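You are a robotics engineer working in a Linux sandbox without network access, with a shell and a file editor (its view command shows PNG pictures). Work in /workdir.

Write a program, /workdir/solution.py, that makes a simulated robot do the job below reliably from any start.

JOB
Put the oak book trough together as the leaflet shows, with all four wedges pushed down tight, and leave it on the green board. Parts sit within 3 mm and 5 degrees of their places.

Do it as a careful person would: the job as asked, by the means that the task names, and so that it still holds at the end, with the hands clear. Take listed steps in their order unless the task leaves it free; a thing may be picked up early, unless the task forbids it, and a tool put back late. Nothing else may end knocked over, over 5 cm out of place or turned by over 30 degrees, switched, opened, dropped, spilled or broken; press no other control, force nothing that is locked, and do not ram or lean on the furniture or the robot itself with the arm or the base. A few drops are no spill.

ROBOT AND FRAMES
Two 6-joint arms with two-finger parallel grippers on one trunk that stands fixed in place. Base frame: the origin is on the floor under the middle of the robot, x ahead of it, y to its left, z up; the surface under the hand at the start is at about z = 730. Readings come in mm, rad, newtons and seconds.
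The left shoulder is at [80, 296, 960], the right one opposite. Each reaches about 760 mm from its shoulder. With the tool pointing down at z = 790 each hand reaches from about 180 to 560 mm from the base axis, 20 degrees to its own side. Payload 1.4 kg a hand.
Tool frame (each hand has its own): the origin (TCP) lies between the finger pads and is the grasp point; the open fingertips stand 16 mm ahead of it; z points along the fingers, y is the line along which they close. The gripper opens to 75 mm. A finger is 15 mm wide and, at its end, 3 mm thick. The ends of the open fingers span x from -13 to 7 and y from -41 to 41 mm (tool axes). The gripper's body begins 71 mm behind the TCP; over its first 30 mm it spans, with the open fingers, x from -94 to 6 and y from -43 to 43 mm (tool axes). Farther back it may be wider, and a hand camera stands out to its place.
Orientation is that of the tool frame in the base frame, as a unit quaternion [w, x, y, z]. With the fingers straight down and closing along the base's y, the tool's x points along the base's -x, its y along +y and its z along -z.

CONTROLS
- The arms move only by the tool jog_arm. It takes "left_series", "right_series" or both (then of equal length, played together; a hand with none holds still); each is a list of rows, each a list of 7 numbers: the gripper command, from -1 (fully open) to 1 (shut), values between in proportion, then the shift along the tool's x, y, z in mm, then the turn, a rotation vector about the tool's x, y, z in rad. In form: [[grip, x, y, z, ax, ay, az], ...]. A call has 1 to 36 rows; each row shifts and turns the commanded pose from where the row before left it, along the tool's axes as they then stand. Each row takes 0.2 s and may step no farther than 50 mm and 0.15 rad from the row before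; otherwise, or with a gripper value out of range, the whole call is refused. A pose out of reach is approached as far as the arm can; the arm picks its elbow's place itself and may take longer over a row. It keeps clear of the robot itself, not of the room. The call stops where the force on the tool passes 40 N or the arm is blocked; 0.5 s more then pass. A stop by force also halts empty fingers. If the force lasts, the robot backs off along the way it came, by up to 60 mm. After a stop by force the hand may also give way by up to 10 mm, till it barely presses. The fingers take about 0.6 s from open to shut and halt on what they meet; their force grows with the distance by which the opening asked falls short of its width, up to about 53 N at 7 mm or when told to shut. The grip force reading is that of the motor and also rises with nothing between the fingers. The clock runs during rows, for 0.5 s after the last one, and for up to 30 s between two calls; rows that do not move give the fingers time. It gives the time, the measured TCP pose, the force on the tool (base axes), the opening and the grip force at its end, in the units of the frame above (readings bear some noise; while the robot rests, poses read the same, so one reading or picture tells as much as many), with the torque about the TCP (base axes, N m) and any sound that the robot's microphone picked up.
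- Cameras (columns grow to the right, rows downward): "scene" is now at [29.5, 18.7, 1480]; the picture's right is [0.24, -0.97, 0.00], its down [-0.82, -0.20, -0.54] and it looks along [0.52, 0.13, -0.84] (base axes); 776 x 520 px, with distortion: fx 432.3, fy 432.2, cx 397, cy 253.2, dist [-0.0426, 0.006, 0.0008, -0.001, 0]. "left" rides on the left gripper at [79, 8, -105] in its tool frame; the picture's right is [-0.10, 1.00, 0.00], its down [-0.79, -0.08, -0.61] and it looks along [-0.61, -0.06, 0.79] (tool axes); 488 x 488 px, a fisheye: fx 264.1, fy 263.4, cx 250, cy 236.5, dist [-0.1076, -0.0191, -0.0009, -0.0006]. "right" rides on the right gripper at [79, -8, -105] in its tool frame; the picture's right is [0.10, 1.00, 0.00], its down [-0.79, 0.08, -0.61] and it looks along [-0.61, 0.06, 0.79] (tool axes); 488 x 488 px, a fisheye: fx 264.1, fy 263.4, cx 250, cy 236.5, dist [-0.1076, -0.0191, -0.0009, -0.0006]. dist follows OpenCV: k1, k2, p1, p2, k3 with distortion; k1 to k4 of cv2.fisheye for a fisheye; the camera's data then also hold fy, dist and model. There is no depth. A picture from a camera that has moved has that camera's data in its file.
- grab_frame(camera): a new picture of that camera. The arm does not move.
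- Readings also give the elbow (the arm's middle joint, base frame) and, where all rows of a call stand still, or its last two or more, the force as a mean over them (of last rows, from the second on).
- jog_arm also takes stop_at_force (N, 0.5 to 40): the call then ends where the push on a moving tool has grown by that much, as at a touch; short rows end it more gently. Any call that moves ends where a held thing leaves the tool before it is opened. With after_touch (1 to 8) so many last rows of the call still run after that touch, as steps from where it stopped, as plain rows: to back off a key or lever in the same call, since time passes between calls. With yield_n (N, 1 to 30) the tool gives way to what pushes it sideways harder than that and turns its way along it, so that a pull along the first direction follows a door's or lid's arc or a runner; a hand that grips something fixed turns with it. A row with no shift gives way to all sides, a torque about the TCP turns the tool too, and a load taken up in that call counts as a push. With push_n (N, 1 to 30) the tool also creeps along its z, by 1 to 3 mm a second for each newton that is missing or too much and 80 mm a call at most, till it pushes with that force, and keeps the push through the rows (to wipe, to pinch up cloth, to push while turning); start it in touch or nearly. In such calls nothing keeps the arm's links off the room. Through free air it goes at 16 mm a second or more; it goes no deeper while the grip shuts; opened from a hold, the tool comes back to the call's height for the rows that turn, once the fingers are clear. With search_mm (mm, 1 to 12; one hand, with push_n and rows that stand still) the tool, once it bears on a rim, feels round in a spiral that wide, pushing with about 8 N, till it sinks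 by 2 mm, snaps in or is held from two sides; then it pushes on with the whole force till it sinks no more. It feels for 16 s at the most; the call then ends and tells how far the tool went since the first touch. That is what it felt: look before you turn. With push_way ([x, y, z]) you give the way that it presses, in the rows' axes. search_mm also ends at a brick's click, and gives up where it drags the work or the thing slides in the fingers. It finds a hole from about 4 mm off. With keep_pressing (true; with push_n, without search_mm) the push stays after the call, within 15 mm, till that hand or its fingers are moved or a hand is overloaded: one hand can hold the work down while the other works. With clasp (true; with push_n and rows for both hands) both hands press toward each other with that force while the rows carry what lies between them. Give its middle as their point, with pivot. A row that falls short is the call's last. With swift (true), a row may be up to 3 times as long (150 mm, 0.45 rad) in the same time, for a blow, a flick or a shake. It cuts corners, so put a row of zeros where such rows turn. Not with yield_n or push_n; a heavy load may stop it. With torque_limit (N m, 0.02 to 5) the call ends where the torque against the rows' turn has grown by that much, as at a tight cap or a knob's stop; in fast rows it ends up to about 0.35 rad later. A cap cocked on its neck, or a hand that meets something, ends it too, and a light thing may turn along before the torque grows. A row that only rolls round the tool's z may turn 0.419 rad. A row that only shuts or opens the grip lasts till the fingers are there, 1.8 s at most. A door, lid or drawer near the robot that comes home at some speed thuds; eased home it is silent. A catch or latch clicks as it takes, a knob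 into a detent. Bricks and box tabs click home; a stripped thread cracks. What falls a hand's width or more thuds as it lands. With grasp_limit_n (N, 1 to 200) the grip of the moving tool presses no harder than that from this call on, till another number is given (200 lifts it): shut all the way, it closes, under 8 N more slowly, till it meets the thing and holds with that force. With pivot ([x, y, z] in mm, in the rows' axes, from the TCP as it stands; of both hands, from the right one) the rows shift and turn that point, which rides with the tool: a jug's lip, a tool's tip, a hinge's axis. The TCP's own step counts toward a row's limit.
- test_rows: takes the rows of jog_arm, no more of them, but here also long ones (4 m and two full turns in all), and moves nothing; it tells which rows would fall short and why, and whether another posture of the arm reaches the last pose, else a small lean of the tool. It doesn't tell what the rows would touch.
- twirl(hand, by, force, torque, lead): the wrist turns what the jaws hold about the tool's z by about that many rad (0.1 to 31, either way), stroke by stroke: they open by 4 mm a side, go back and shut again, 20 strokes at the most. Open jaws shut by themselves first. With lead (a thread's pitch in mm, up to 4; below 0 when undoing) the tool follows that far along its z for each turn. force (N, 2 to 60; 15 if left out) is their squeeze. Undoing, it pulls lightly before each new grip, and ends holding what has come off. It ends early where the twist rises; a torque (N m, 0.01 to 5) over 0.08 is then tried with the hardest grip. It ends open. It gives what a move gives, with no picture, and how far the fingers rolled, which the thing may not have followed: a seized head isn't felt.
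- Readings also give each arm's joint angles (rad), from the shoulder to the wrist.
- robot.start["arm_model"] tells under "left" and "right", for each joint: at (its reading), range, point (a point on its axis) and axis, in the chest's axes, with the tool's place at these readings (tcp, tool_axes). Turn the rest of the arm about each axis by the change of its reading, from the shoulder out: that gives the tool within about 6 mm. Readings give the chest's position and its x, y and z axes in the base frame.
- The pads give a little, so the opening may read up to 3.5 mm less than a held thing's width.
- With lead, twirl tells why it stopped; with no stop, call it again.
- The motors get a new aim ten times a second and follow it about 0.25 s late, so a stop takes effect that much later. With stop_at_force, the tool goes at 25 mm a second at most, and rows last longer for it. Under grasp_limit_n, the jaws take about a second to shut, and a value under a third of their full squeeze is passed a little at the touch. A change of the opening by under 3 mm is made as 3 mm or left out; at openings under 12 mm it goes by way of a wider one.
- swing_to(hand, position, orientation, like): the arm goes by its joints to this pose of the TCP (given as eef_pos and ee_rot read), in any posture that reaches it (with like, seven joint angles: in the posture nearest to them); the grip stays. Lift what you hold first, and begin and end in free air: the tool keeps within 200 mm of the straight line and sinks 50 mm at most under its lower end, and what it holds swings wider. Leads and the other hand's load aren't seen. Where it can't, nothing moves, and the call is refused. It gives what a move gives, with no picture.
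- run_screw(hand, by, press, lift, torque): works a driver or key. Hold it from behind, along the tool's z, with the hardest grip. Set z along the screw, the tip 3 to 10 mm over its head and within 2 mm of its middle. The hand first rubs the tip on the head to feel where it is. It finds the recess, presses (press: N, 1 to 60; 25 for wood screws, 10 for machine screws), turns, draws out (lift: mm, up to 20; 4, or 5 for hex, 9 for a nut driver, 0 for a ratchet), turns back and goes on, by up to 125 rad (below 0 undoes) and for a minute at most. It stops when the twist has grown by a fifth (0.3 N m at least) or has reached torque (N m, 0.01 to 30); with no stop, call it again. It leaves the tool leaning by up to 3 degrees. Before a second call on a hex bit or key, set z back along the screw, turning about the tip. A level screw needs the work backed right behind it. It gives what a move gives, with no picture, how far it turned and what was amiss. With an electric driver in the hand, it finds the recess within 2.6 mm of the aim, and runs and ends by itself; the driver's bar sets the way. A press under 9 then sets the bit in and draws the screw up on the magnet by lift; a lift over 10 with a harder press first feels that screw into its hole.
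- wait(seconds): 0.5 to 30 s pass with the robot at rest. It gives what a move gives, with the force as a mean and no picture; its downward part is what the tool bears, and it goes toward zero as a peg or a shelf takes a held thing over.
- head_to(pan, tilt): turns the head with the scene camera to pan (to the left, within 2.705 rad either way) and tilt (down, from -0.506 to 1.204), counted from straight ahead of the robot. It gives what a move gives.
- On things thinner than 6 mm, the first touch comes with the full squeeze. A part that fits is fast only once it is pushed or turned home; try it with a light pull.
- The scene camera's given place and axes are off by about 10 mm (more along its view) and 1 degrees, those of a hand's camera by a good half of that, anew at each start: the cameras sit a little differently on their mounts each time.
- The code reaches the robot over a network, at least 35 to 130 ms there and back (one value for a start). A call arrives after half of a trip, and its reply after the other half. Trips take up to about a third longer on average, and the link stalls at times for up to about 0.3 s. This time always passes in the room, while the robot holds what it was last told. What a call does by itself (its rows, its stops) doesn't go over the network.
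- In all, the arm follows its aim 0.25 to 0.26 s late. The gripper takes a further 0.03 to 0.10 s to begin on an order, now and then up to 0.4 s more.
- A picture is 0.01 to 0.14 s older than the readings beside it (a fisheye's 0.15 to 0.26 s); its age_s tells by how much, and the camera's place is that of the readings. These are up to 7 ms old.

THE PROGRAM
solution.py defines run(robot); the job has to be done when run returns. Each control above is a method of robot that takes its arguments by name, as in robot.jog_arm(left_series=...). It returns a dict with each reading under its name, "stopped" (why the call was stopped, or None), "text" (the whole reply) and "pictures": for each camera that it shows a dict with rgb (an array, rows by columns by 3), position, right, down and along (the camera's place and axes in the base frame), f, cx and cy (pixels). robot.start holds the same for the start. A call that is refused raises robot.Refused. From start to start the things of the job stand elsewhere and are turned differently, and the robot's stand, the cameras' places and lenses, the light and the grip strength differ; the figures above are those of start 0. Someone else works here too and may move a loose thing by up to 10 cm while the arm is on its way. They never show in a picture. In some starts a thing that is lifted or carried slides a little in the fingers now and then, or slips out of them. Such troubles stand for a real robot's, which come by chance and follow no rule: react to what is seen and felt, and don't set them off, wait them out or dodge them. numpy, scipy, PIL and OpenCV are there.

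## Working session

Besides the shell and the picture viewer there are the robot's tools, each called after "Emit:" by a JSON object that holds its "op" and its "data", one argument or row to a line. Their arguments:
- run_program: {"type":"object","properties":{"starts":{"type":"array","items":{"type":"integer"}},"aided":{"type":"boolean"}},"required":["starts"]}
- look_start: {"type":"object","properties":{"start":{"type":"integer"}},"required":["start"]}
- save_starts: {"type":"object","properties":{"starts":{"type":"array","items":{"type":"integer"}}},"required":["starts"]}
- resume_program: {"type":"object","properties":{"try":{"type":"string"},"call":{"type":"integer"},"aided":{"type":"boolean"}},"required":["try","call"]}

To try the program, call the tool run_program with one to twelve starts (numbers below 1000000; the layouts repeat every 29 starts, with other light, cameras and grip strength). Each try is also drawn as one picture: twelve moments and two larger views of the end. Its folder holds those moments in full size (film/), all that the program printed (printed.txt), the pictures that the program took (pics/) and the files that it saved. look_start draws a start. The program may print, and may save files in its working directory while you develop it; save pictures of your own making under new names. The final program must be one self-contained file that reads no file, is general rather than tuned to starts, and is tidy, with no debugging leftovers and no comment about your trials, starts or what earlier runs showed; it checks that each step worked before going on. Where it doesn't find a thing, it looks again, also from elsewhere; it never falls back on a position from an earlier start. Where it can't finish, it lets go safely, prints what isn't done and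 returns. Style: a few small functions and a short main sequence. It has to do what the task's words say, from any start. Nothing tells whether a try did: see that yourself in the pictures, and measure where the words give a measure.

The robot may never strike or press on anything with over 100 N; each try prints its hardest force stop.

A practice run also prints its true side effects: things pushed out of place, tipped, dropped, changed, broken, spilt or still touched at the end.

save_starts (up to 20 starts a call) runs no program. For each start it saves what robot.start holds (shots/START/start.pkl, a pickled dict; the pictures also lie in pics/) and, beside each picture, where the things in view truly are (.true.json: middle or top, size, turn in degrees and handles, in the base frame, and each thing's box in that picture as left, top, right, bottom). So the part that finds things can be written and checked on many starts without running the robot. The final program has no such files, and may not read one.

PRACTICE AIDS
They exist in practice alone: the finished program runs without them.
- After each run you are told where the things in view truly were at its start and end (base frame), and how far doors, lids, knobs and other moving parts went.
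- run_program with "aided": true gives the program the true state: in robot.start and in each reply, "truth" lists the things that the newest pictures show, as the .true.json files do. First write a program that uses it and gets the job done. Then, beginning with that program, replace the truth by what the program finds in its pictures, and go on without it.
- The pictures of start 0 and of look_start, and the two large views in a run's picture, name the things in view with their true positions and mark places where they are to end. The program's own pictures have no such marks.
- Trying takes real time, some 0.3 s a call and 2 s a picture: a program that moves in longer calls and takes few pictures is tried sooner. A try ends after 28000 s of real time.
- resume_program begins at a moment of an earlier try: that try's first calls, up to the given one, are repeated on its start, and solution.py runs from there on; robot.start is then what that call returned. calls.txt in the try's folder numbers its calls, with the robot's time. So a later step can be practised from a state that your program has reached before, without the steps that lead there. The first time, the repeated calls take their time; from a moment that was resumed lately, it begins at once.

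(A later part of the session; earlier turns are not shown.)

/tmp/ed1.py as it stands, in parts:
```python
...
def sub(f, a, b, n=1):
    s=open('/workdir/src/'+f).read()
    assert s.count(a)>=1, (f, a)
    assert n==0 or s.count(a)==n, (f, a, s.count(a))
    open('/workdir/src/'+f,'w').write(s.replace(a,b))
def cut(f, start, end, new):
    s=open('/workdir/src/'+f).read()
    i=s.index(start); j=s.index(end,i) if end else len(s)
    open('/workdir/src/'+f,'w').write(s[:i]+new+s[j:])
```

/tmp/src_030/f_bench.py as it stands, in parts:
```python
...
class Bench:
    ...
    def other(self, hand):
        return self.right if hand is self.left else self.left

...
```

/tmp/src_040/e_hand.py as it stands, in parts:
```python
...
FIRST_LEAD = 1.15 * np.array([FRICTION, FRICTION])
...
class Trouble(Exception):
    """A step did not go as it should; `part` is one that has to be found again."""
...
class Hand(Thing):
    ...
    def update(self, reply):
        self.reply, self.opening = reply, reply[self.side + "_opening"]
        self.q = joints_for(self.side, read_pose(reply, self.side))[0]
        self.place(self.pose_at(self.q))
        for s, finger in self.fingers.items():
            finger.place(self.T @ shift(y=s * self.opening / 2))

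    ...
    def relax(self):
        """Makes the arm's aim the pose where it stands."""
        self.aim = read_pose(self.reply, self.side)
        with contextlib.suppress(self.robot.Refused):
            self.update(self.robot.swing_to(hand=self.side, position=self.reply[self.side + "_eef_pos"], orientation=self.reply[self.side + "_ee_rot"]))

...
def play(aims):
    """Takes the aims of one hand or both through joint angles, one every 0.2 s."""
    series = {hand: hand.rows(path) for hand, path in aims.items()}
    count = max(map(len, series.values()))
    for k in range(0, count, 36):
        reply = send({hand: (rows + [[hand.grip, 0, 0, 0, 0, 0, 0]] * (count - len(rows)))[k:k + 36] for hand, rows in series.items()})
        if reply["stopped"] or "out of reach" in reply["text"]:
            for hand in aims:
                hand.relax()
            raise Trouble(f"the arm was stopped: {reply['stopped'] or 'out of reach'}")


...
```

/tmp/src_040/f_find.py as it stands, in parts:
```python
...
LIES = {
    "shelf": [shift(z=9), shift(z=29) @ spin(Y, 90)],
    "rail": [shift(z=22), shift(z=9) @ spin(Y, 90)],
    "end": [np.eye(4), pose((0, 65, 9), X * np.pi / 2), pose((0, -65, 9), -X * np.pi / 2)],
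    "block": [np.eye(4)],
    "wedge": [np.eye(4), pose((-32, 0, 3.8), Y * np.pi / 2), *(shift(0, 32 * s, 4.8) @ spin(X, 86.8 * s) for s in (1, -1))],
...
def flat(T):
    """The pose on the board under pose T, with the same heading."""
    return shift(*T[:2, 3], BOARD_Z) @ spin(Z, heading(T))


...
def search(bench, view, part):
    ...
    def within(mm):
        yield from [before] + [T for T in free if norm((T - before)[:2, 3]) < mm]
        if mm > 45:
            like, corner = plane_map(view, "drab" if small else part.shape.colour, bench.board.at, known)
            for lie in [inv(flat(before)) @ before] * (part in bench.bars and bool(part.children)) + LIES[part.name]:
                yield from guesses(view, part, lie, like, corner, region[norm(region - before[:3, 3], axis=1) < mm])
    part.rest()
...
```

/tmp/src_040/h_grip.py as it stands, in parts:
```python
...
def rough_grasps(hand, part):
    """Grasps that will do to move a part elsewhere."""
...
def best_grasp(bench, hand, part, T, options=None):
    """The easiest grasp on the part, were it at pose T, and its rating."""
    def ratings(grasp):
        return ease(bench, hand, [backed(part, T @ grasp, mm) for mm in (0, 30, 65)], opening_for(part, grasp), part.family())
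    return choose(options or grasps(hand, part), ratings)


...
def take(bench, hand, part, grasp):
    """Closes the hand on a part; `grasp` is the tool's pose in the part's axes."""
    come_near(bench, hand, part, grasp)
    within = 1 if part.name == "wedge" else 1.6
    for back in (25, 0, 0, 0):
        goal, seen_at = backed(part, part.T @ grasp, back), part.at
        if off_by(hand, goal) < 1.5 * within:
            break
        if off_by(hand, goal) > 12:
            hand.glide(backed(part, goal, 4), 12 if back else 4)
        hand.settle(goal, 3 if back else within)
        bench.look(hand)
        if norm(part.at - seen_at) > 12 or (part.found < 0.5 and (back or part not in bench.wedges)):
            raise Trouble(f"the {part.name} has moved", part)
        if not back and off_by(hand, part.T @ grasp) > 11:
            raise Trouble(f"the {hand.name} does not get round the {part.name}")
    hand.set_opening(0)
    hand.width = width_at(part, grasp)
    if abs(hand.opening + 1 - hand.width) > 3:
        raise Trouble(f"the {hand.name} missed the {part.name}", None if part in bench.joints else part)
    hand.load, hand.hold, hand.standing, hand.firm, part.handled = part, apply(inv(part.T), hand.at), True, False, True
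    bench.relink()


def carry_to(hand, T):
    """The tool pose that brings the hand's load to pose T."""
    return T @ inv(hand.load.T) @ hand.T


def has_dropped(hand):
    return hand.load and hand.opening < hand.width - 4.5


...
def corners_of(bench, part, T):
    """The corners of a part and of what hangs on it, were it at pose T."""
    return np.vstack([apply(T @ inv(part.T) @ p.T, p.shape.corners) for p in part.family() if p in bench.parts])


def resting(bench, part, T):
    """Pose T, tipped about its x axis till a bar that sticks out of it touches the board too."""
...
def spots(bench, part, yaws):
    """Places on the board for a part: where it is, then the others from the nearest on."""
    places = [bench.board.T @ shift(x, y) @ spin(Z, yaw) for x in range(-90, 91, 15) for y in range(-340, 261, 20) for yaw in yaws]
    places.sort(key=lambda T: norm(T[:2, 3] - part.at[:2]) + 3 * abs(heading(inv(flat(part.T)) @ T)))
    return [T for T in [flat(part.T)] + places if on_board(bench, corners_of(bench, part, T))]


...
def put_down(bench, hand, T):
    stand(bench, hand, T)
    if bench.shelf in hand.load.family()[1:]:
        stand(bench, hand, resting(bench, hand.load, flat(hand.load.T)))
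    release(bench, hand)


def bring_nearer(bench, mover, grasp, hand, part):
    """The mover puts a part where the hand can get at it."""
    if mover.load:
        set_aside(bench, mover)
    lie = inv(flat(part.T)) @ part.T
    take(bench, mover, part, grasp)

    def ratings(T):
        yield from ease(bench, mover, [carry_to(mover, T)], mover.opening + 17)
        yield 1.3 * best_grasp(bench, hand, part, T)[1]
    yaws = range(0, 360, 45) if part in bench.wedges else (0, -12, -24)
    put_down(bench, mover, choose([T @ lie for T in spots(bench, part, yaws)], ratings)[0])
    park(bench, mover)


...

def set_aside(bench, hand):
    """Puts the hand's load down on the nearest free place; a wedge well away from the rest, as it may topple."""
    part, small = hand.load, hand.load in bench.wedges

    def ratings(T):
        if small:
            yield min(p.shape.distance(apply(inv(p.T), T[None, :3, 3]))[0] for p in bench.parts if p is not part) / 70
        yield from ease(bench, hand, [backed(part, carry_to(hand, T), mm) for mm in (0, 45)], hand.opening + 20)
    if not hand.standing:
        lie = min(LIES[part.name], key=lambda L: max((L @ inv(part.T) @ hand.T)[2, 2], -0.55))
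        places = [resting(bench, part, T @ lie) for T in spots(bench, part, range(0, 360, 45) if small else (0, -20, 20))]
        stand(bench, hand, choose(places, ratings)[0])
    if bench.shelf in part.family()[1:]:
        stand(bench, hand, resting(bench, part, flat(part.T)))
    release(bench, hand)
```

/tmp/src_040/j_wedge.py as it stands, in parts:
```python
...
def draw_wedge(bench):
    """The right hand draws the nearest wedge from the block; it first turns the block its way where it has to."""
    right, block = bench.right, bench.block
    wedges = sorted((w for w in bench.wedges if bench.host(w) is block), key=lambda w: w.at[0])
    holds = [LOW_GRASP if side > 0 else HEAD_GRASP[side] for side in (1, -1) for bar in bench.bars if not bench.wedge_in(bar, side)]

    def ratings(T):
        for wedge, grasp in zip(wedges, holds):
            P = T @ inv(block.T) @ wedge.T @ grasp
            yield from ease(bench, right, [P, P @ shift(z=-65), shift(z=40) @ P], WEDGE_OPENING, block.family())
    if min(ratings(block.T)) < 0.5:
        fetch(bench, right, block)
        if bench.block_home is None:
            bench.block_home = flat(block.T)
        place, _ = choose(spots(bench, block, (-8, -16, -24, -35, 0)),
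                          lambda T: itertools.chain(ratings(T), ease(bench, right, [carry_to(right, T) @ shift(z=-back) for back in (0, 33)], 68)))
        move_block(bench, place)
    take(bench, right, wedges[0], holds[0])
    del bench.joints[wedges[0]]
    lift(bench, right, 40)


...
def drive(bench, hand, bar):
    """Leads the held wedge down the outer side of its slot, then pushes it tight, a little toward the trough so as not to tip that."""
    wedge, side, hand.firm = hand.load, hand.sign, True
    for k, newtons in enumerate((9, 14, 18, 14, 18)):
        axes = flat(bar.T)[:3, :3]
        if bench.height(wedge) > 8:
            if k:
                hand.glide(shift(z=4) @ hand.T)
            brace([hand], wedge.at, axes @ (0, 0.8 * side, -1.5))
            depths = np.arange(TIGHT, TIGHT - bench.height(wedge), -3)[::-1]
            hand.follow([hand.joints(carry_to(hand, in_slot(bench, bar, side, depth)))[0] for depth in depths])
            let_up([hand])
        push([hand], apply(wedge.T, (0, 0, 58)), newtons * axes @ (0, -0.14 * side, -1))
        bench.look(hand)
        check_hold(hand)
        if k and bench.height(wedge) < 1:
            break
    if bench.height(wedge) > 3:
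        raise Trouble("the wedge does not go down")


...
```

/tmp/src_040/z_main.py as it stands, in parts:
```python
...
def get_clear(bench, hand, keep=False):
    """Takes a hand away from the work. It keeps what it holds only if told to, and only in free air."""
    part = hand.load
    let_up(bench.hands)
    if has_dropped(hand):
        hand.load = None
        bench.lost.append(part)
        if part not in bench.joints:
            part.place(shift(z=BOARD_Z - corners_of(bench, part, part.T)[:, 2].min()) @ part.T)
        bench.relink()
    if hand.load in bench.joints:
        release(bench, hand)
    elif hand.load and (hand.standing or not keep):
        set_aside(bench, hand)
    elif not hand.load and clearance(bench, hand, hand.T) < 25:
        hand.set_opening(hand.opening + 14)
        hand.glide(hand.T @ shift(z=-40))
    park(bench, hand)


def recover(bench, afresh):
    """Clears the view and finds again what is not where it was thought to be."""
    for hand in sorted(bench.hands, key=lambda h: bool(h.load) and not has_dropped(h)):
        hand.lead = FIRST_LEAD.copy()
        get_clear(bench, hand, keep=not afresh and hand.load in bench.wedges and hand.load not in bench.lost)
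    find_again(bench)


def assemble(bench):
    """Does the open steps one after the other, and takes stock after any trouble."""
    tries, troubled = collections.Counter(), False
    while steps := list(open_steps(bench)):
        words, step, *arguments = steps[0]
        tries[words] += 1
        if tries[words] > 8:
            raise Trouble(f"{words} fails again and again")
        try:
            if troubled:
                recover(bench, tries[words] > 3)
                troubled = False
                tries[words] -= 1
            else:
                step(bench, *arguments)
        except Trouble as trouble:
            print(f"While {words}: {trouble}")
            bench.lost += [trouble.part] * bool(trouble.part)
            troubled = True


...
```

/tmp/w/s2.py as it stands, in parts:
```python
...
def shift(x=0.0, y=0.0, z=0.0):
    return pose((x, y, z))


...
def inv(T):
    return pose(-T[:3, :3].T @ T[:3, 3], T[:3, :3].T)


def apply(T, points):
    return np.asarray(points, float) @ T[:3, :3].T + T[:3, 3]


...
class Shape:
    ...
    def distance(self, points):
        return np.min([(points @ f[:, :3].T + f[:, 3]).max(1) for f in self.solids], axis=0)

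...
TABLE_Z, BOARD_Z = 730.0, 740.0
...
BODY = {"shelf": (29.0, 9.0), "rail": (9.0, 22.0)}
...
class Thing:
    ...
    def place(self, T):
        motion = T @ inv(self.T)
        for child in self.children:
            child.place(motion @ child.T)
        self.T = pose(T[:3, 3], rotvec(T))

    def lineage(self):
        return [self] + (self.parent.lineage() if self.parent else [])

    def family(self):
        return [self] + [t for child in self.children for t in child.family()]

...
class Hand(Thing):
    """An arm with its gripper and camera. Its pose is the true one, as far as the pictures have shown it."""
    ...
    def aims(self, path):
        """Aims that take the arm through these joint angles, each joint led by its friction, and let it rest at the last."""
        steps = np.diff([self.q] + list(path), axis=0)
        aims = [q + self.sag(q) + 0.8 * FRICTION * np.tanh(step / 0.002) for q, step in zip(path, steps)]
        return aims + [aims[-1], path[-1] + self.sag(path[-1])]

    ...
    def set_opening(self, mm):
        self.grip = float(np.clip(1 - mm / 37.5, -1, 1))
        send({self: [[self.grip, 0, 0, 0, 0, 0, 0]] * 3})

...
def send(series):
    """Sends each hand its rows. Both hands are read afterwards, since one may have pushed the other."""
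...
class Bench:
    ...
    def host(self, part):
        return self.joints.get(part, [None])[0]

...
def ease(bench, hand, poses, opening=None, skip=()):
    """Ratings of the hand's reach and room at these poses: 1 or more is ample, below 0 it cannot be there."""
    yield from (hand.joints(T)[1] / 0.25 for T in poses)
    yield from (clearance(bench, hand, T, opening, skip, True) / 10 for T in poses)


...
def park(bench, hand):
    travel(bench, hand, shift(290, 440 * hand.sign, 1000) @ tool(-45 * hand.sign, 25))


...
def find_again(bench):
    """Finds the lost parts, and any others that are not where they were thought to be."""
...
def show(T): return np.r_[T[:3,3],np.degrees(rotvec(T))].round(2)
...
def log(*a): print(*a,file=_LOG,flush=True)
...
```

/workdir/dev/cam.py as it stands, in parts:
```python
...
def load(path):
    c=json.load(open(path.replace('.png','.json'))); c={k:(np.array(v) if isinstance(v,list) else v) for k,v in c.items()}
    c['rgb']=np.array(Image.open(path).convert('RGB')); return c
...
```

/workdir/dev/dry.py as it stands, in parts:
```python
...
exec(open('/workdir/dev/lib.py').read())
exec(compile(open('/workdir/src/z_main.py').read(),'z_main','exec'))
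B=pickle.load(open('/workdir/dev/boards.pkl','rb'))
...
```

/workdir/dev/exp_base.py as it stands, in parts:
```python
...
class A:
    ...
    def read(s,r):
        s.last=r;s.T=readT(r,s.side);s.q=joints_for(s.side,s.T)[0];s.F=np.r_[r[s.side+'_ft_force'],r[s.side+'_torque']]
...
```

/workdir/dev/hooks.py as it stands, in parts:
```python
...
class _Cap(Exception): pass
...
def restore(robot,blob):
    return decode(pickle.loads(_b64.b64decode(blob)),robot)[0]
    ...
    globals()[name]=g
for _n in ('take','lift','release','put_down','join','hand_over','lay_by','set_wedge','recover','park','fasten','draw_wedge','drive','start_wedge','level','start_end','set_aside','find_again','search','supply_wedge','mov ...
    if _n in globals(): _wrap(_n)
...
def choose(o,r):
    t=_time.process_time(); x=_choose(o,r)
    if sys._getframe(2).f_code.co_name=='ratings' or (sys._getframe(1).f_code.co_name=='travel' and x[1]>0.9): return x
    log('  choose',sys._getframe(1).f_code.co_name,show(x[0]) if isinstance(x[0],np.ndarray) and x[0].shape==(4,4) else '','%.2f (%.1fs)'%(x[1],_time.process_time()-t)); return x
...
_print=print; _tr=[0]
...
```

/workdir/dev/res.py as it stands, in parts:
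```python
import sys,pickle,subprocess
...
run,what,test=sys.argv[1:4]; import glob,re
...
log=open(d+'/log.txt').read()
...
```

```bash
cd /workdir; cat > /tmp/e41.py <<'E'
exec(open('/tmp/ed1.py').read())
sub('e_hand.py','''    count = max(map(len, series.values()))
''','''    count, first = max(map(len, series.values())), next(iter(aims))
''')
sub('e_hand.py','''            for hand in aims:
                hand.relax()
''','''            for hand in (first, first.other):  # a stop resets the aims of both arms
                hand.relax()
''')
sub('f_find.py','''            for lie in [inv(flat(before)) @ before] * (part in bench.bars and bool(part.children)) + LIES[part.name]:
''','''            for lie in [inv(flat(before)) @ before] if part in bench.bars and part.children else LIES[part.name]:
''')
sub('z_main.py','''        if part not in bench.joints:
            part.place(shift(z=BOARD_Z - corners_of(bench, part, part.T)[:, 2].min()) @ part.T)
''','''        if part not in bench.joints:
            T = resting(bench, part, flat(part.T)) if part.name == "end" else part.T
            part.place(shift(z=BOARD_Z - corners_of(bench, part, T)[:, 2].min()) @ T)
''')
cut('z_main.py','def recover','def assemble','''def recover(bench, afresh):
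    """Clears the view and finds again what is not where it was thought to be; if it can, before a load is put down near that."""
    for hand in sorted(bench.hands, key=lambda h: bool(h.load) and not has_dropped(h)):
        hand.lead = FIRST_LEAD.copy()
        keep = not afresh and hand.load in bench.wedges and hand.load not in bench.lost
        if hand.load and not hand.other.load and not has_dropped(hand) and not hand.standing and set(bench.lost) - {hand.load}:
            with contextlib.suppress(Trouble):
                find_again(bench)
        get_clear(bench, hand, keep)
    find_again(bench)


''')
cut('h_grip.py','def bring_nearer','def set_aside','''def room_round(part, T, others):
    """How near a part with what hangs on it would come to the others, were it at pose T."""
    points = np.vstack([apply(T @ inv(part.T) @ p.T, p.shape.points[::7]) for p in part.family()])
    return min(p.shape.distance(apply(inv(p.T), points)).min() for p in others)


def handiest(bench, hands, part):
    """The easiest rough grasp on a part by any of these hands, its rating and that hand."""
    return max(((*best_grasp(bench, hand, part, part.T, rough_grasps(hand, part)), hand) for hand in hands), key=lambda way: way[1])


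def relocate(bench, mover, grasp, part, suits):
    """The mover takes a part to the nearest place that `suits` rates well."""
    if mover.load:
        set_aside(bench, mover)
    lie = inv(flat(part.T)) @ part.T
    take(bench, mover, part, grasp)

    def ratings(T):
        yield from ease(bench, mover, [carry_to(mover, T)], mover.opening + 17)
        yield suits(T)
    yaws = range(0, 360, 45) if part in bench.wedges else (0, -12, -24)
    put_down(bench, mover, choose([T @ lie for T in spots(bench, part, yaws)], ratings)[0])
    park(bench, mover)


def make_room(bench, part):
    """Moves the nearest of the part's neighbours away, of those that stand free."""
    free = [p for p in (*bench.bars, *bench.ends, bench.block) if p not in bench.joints and p.lineage()[-1] in bench.parts]
    gaps = {p: room_round(part, part.T, p.lineage()[-1].family()) for p in free if p is not part}
    for neighbour in sorted((p for p in gaps if gaps[p] < 60 and bench.ends[1] not in p.lineage()[-1].children), key=gaps.get):
        grasp, rating, mover = handiest(bench, bench.hands, neighbour)
        if rating > -0.3:
            return relocate(bench, mover, grasp, neighbour, lambda T: room_round(neighbour, T, [part]) / 80)


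def fetch(bench, hand, part):
    """Takes a part. Where the hand cannot get at it well, it is first put in a better place."""
    if hand.load is part:
        return
    if hand.load:
        set_aside(bench, hand)
    grasp, rating = best_grasp(bench, hand, part, part.T)
    if rating < 0.4 and part not in bench.joints and part is not bench.host(bench.shelf):
        rough, better, mover = handiest(bench, (hand.other, hand), part)
        if better > max(rating + 0.2, -0.3):
            relocate(bench, mover, rough, part, lambda T: 1.3 * best_grasp(bench, hand, part, T)[1])
            grasp, rating = best_grasp(bench, hand, part, part.T)
    if rating < -0.3:
        make_room(bench, part)
        raise Trouble(f"the {hand.name} cannot get at the {part.name}", part)
    take(bench, hand, part, grasp)


''')
sub('h_grip.py','''            yield min(p.shape.distance(apply(inv(p.T), T[None, :3, 3]))[0] for p in bench.parts if p is not part) / 70
''','''            yield room_round(part, T, set(bench.parts) - {part}) / 65
''')
sub('h_grip.py','''    hand.load, hand.hold, hand.standing, hand.firm, part.handled = part, apply(inv(part.T), hand.at), True, False, True
''','''    if part is bench.block and not part.handled:
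        bench.block_home = flat(part.T)
    hand.load, hand.hold, hand.standing, hand.firm, part.handled = part, apply(inv(part.T), hand.at), True, False, True
''')
sub('j_wedge.py','''        if bench.block_home is None:
            bench.block_home = flat(block.T)
''','')
sub('j_wedge.py','''newtons * axes @ (0, -0.14 * side, -1))
''','''newtons * axes @ (0, -0.14 * side, -1), 3.0 * (k > 2))
''')
E
python3 /tmp/e41.py; sed -i "s/'press_home')/'press_home','relocate','make_room')/" dev/hooks.py; grep -n "bring_nearer" src/* dev/*.py /tmp/t9.py; cat > /tmp/r1.py <<'E'
CAP[:]=[900,4]
def run(robot):
    b=restore(robot,STATE)
    try:
        for h in b.hands: h.update(robot.start)
        assemble(b)
    except _Cap: _print('cap')
_ck=checkpoint
def checkpoint(b,name):
    _ck(b,name); raise _Cap()
E
cat dev/build.py; ls /tmp/r*.py /tmp/t*.py; python3 dev/res.py 040_start135 100 /tmp/r1.py
```

```text
import sys,glob,base64
# build.py [test.py [checkpoint.pkl]] ; no args: the clean final program
src=''.join(open(f).read() for f in sorted(glob.glob('/workdir/src/[a-z]_*.py')))
if len(sys.argv)>1:
    src+='\n'+open('/workdir/dev/dbg.py').read()+open('/workdir/dev/hooks.py').read()
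    if len(sys.argv)>2: src+='\nBLOB=%r\n'%base64.b64encode(open(sys.argv[2],'rb').read())
    src+=open(sys.argv[1]).read()
open('/workdir/solution.py','w').write(src); compile(src,'solution.py','exec')
/tmp/r1.py
/tmp/r8.py
/tmp/reach.py
/tmp/reach2.py
/tmp/rec.py
/tmp/rows.py
/tmp/t.py
/tmp/t1.py
/tmp/t2.py
/tmp/t3.py
/tmp/t34.py
/tmp/t35.py
/tmp/t4.py
/tmp/t5.py
/tmp/t6.py
/tmp/t7.py
/tmp/t8.py
/tmp/t9.py
040_start135 call [['396', '539.1', 's', 'jog_arm']]
```

```bash
cd /workdir; cat /tmp/rec.py; echo ----; cat /tmp/r8.py; echo ---; cat /tmp/t9.py; grep -n "def decode" -A28 dev/dbg.py
```

```text
import sys
ks=[int(a) for a in sys.argv[1:]]; sys.argv=['x','a','b']
src=open('/workdir/dev/dry.py').read().replace("if __name__=='__main__':","if False:")
exec(src)
_feed=feed; REC=[]
def feed(b,hs,target,nose,aside,slide=None):
    h=hs[0]
    REC.append((S['k'],h.side,h.load.name,slide is not None,carry_to(h,target(0)),target(0),np.array(nose,float)))
    return _feed(b,hs,target,nose,aside,slide)
for k in ks: dry(k)
pickle.dump(REC,open('/tmp/rec_%d.pkl'%ks[0],'wb'))
----
import sys; sys.argv=['x','0','0']
src=open('/workdir/dev/dry.py').read().replace("if __name__=='__main__':","if 0:")
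exec(src)
np.set_printoptions(precision=2,suppress=True,linewidth=200)
for k in (8,11,17,23,26):
  for dx in (0,10):
    S.update(k=k,t=0,p=0,w=[]); b=Bench(Dry(k)); survey(b)
    for p in [b.board]+b.parts:
        if not p.parent: p.place(shift(dx)@p.T)
    b.relink(); part=b.shelf
    print(k,dx,part.at.round())
    for hand in b.hands:
        for y in (-75,-50,-25,0,25,50,75):
            row=[]
            for pitch in (15,28,40,52,62):
                g=shift(0,y,9)@tool(-90*hand.sign,pitch)
                r=list(ease(b,hand,[backed(part,part.T@g,mm) for mm in (0,30,65)],75,part.family()))
                row.append('%5.2f/%5.2f'%(min(r[:3]),min(r[3:])))
            if k==8 and dx==10 or max(min(map(float,x.split('/'))) for x in row)>0.3 and dx==10: print('  ',hand.side,y,*row)
---
import pickle,glob,time,runpy,cv2,numpy as np
src=open('/workdir/solution.py').read()+'''
def run(robot):
    b=Bench(robot); b.board.place(shift(440,-30,740))
    for p,P in zip(b.parts,(shift(35,0,9),shift(-105,0,22),shift(30,245),shift(30,-245),shift(0,-335))): p.place(b.board.T@P)
    b.look(b.left); b.look(b.left,b.right,b.head); b.view(b.head.camera); checkpoint(b,'x')
    b.joints[b.shelf]=b.seats(b.shelf)[0]; b.joints[b.wedges[0]]=b.shelf,slot_of('shelf',1); b.relink()
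    def press_home():
        b.look(b.left)
    press_home(); gauge(b,b.wedges[0]); search(b,b.views[0],b.rail)
    b.joints[b.ends[1]]=b.seats(b.ends[1])[0]; b.joints[b.rail]=b.seats(b.rail)[0]; press_home()
    b.lost=[b.rail]
    try: find_again(b)
    except Trouble as e: print('While',e)
'''
open('/tmp/w/s2.py','w').write(src)
G=runpy.run_path('/tmp/w/s2.py'); globals().update({k:v for k,v in G.items() if k!='print'})
exec(open('/tmp/t8.py').read().split('\n',2)[2].split('r=Fake(4)')[0])
r=Fake(4); t=time.time(); runpy.run_path('/tmp/w/s2.py')['run'](r); print(time.time()-t)
32:def decode(state,robot):
33-    data,ex=state; objs=[object.__new__(globals()[n]) for n,_ in data]; shapes={**SHAPES,**FINGERS,'palm':PALM}
34-    def dec(x):
35-        if isinstance(x,tuple) and len(x)==2 and isinstance(x[0],str) and x[0] in('@o','@s','@r'): return objs[x[1]] if x[0]=='@o' else robot if x[0]=='@r' else shapes[x[1]]
36-        if isinstance(x,(list,tuple)): return type(x)(dec(y) for y in x)
37-        if isinstance(x,dict): return {dec(k):dec(v) for k,v in x.items()}
38-        if isinstance(x,np.ndarray): return x.copy()
39-        return x
40-    for o,(_,d) in zip(objs,data): o.__dict__.update(dec(d))
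41-    b=objs[0]
42-    if not hasattr(b,'lost'): b.lost=[]
43-    for h,o in (b.hands,b.hands[::-1]):
44-        if not hasattr(h,'other'): h.other,h.seen_at,h.burden,h.unbent,h.firm,h.hold=o,h.at,None,None,False,apply(inv(h.T),h.load.at) if h.load else None
45-    return b,dec(ex)
```

```bash
cd /workdir; cat > /tmp/r1.py <<'E'
CAP[:]=[1000,4]
def run(robot):
    b=restore(robot,BLOB)
    try: assemble(b)
    except _Cap: _print('cap')
_ck=checkpoint
def checkpoint(b,name):
    _ck(b,name); raise _Cap()
E
python3 dev/res.py 040_start135 100 /tmp/r1.py
```

```text
040_start135 call [['396', '539.1', 's', 'jog_arm']]
```

Emit:
{"op": "resume_program", "data": {
  "try": "040_start135",
  "call": 396,
  "aided": true
}}

```text
start 135: the program ran to its end; ended at 718 s after 156 calls; force stops 0; side effects: none; picture: runs/041_start135/film.png
truly, at the start (base frame, mm): green board top [439.0, 127.0, 740.0], turned -89.0 degrees; trough shelf middle [474.0, 127.0, 749.0], turned -89.0 degrees; trough rail middle [334.0, 126.0, 762.0], turned -89.0 degrees; trough end middle [467.0, 372.0, 808.0], turned -89.0 degrees; dark wedge middle [383.0, -209.0, 777.0], turned -89.0 degrees; dark wedge middle [423.0, -208.0, 777.0], turned -89.0 degrees; trough end middle [472.0, -118.0, 808.0], turned -89.0 degrees; dark wedge middle [463.0, -208.0, 777.0], turned -89.0 degrees; dark wedge middle [503.0, -208.0, 777.0], turned -89.0 degrees; book trough parts board middle [439.0, 127.0, 735.0], turned -89.0 degrees; turned knob middle [575.0, -562.0, 923.0], turned -90.0 degrees; split spindle middle [564.0, -485.0, 812.0], turned -90.0 degrees; wedge block middle [443.0, -208.0, 755.0], turned -89.0 degrees; spindle middle [575.0, -609.0, 826.0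], turned -90.0 degrees; split spindle middle [616.0, -485.0, 812.0], turned 10.0 degrees; top rail middle [575.0, -680.0, 896.0], turned -90.0 degrees
truly, at the end (base frame, mm): trough shelf middle [385.0, 70.0, 779.0], turned -90.0 degrees; trough rail middle [451.0, 70.0, 845.0], turned -90.0 degrees; trough end middle [406.0, 189.0, 808.0], turned -90.0 degrees; dark wedge middle [385.0, 205.0, 776.0], turned -90.0 degrees; dark wedge middle [451.0, 205.0, 842.0], turned -90.0 degrees; trough end middle [407.0, -49.0, 808.0], turned -90.0 degrees; dark wedge middle [446.0, -193.0, 777.0], turned -89.0 degrees; dark wedge middle [486.0, -192.0, 777.0], turned -89.0 degrees; book trough parts board middle [440.0, 127.0, 735.0], turned -89.0 degrees; wedge block middle [426.0, -193.0, 755.0], turned -89.0 degrees; book trough leaflet middle [756.0, 77.0, 863.0], turned -92.0 degrees
While putting the end on: the arm was stopped: stopped in row 6 (left hand): the held thing left the tool; the commanded pose is now the measured one
cap
```

```bash
cd /workdir; cat > /tmp/t42.py <<'E'
import os, re
CAP[:]=[1250,8]
PLAN=[]; _rng=[None]
_fo=Hand.follow
def _f(self,path):
    if self.load and sys._getframe(1).f_code.co_name=='travel' and len(path)>=3:
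        k=(self.load.name,self.side,sum(p.name in BODY for p in self.load.family()[1:]))
        if k in PLAN:
            PLAN.remove(k); n=min(int(_rng[0].integers(2,7)),len(path)-1)
            rows=self.rows(self.aims(path)[:n+3])
            for r in rows[n:]: r[0]=float(max(-1,1-(self.width+14)/37.5))
            send({self:rows[:36]}); log('INJECT drop',k,n,len(path),show(self.load.T)); self.set_opening(0); self.relax(); self.other.relax()
            raise Trouble('the arm was stopped: INJECTED %s'%(k,))
    _fo(self,path)
Hand.follow=_f
_ck=checkpoint
def checkpoint(b,name):
    _ck(b,name)
    if b.ends[1] in b.joints and not b.left.load: raise _Cap()
_run2=run
def run(robot):
    h=int(abs(sum(robot.start['left_eef_pos'])+7*sum(robot.start['right_eef_pos']))*10)
    r=_rng[0]=np.random.default_rng(h)
    for options in ([('shelf','right',0)]*3+[('end','left',0)],[('rail','right',0),('rail','right',0),('end','left',1)],[('end','right',0),('end','right',0),('end','left',2)]):
        PLAN.append(options[r.integers(len(options))])
    log('PLAN',PLAN); _run2(robot)
E
python3 dev/build.py /tmp/t42.py; cd /tmp/w && OMP_NUM_THREADS=1 python3 /tmp/t9.py | tail -3; cd /workdir; OMP_NUM_THREADS=1 timeout 200 python3 dev/dry.py 8 3
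```

```text
5.132840156555176
8 [532.  78.] t=874 pics=205 cpu=22 rail 28 
3 [432.  81.] t=788 pics=183 cpu=19 rail 28 
```

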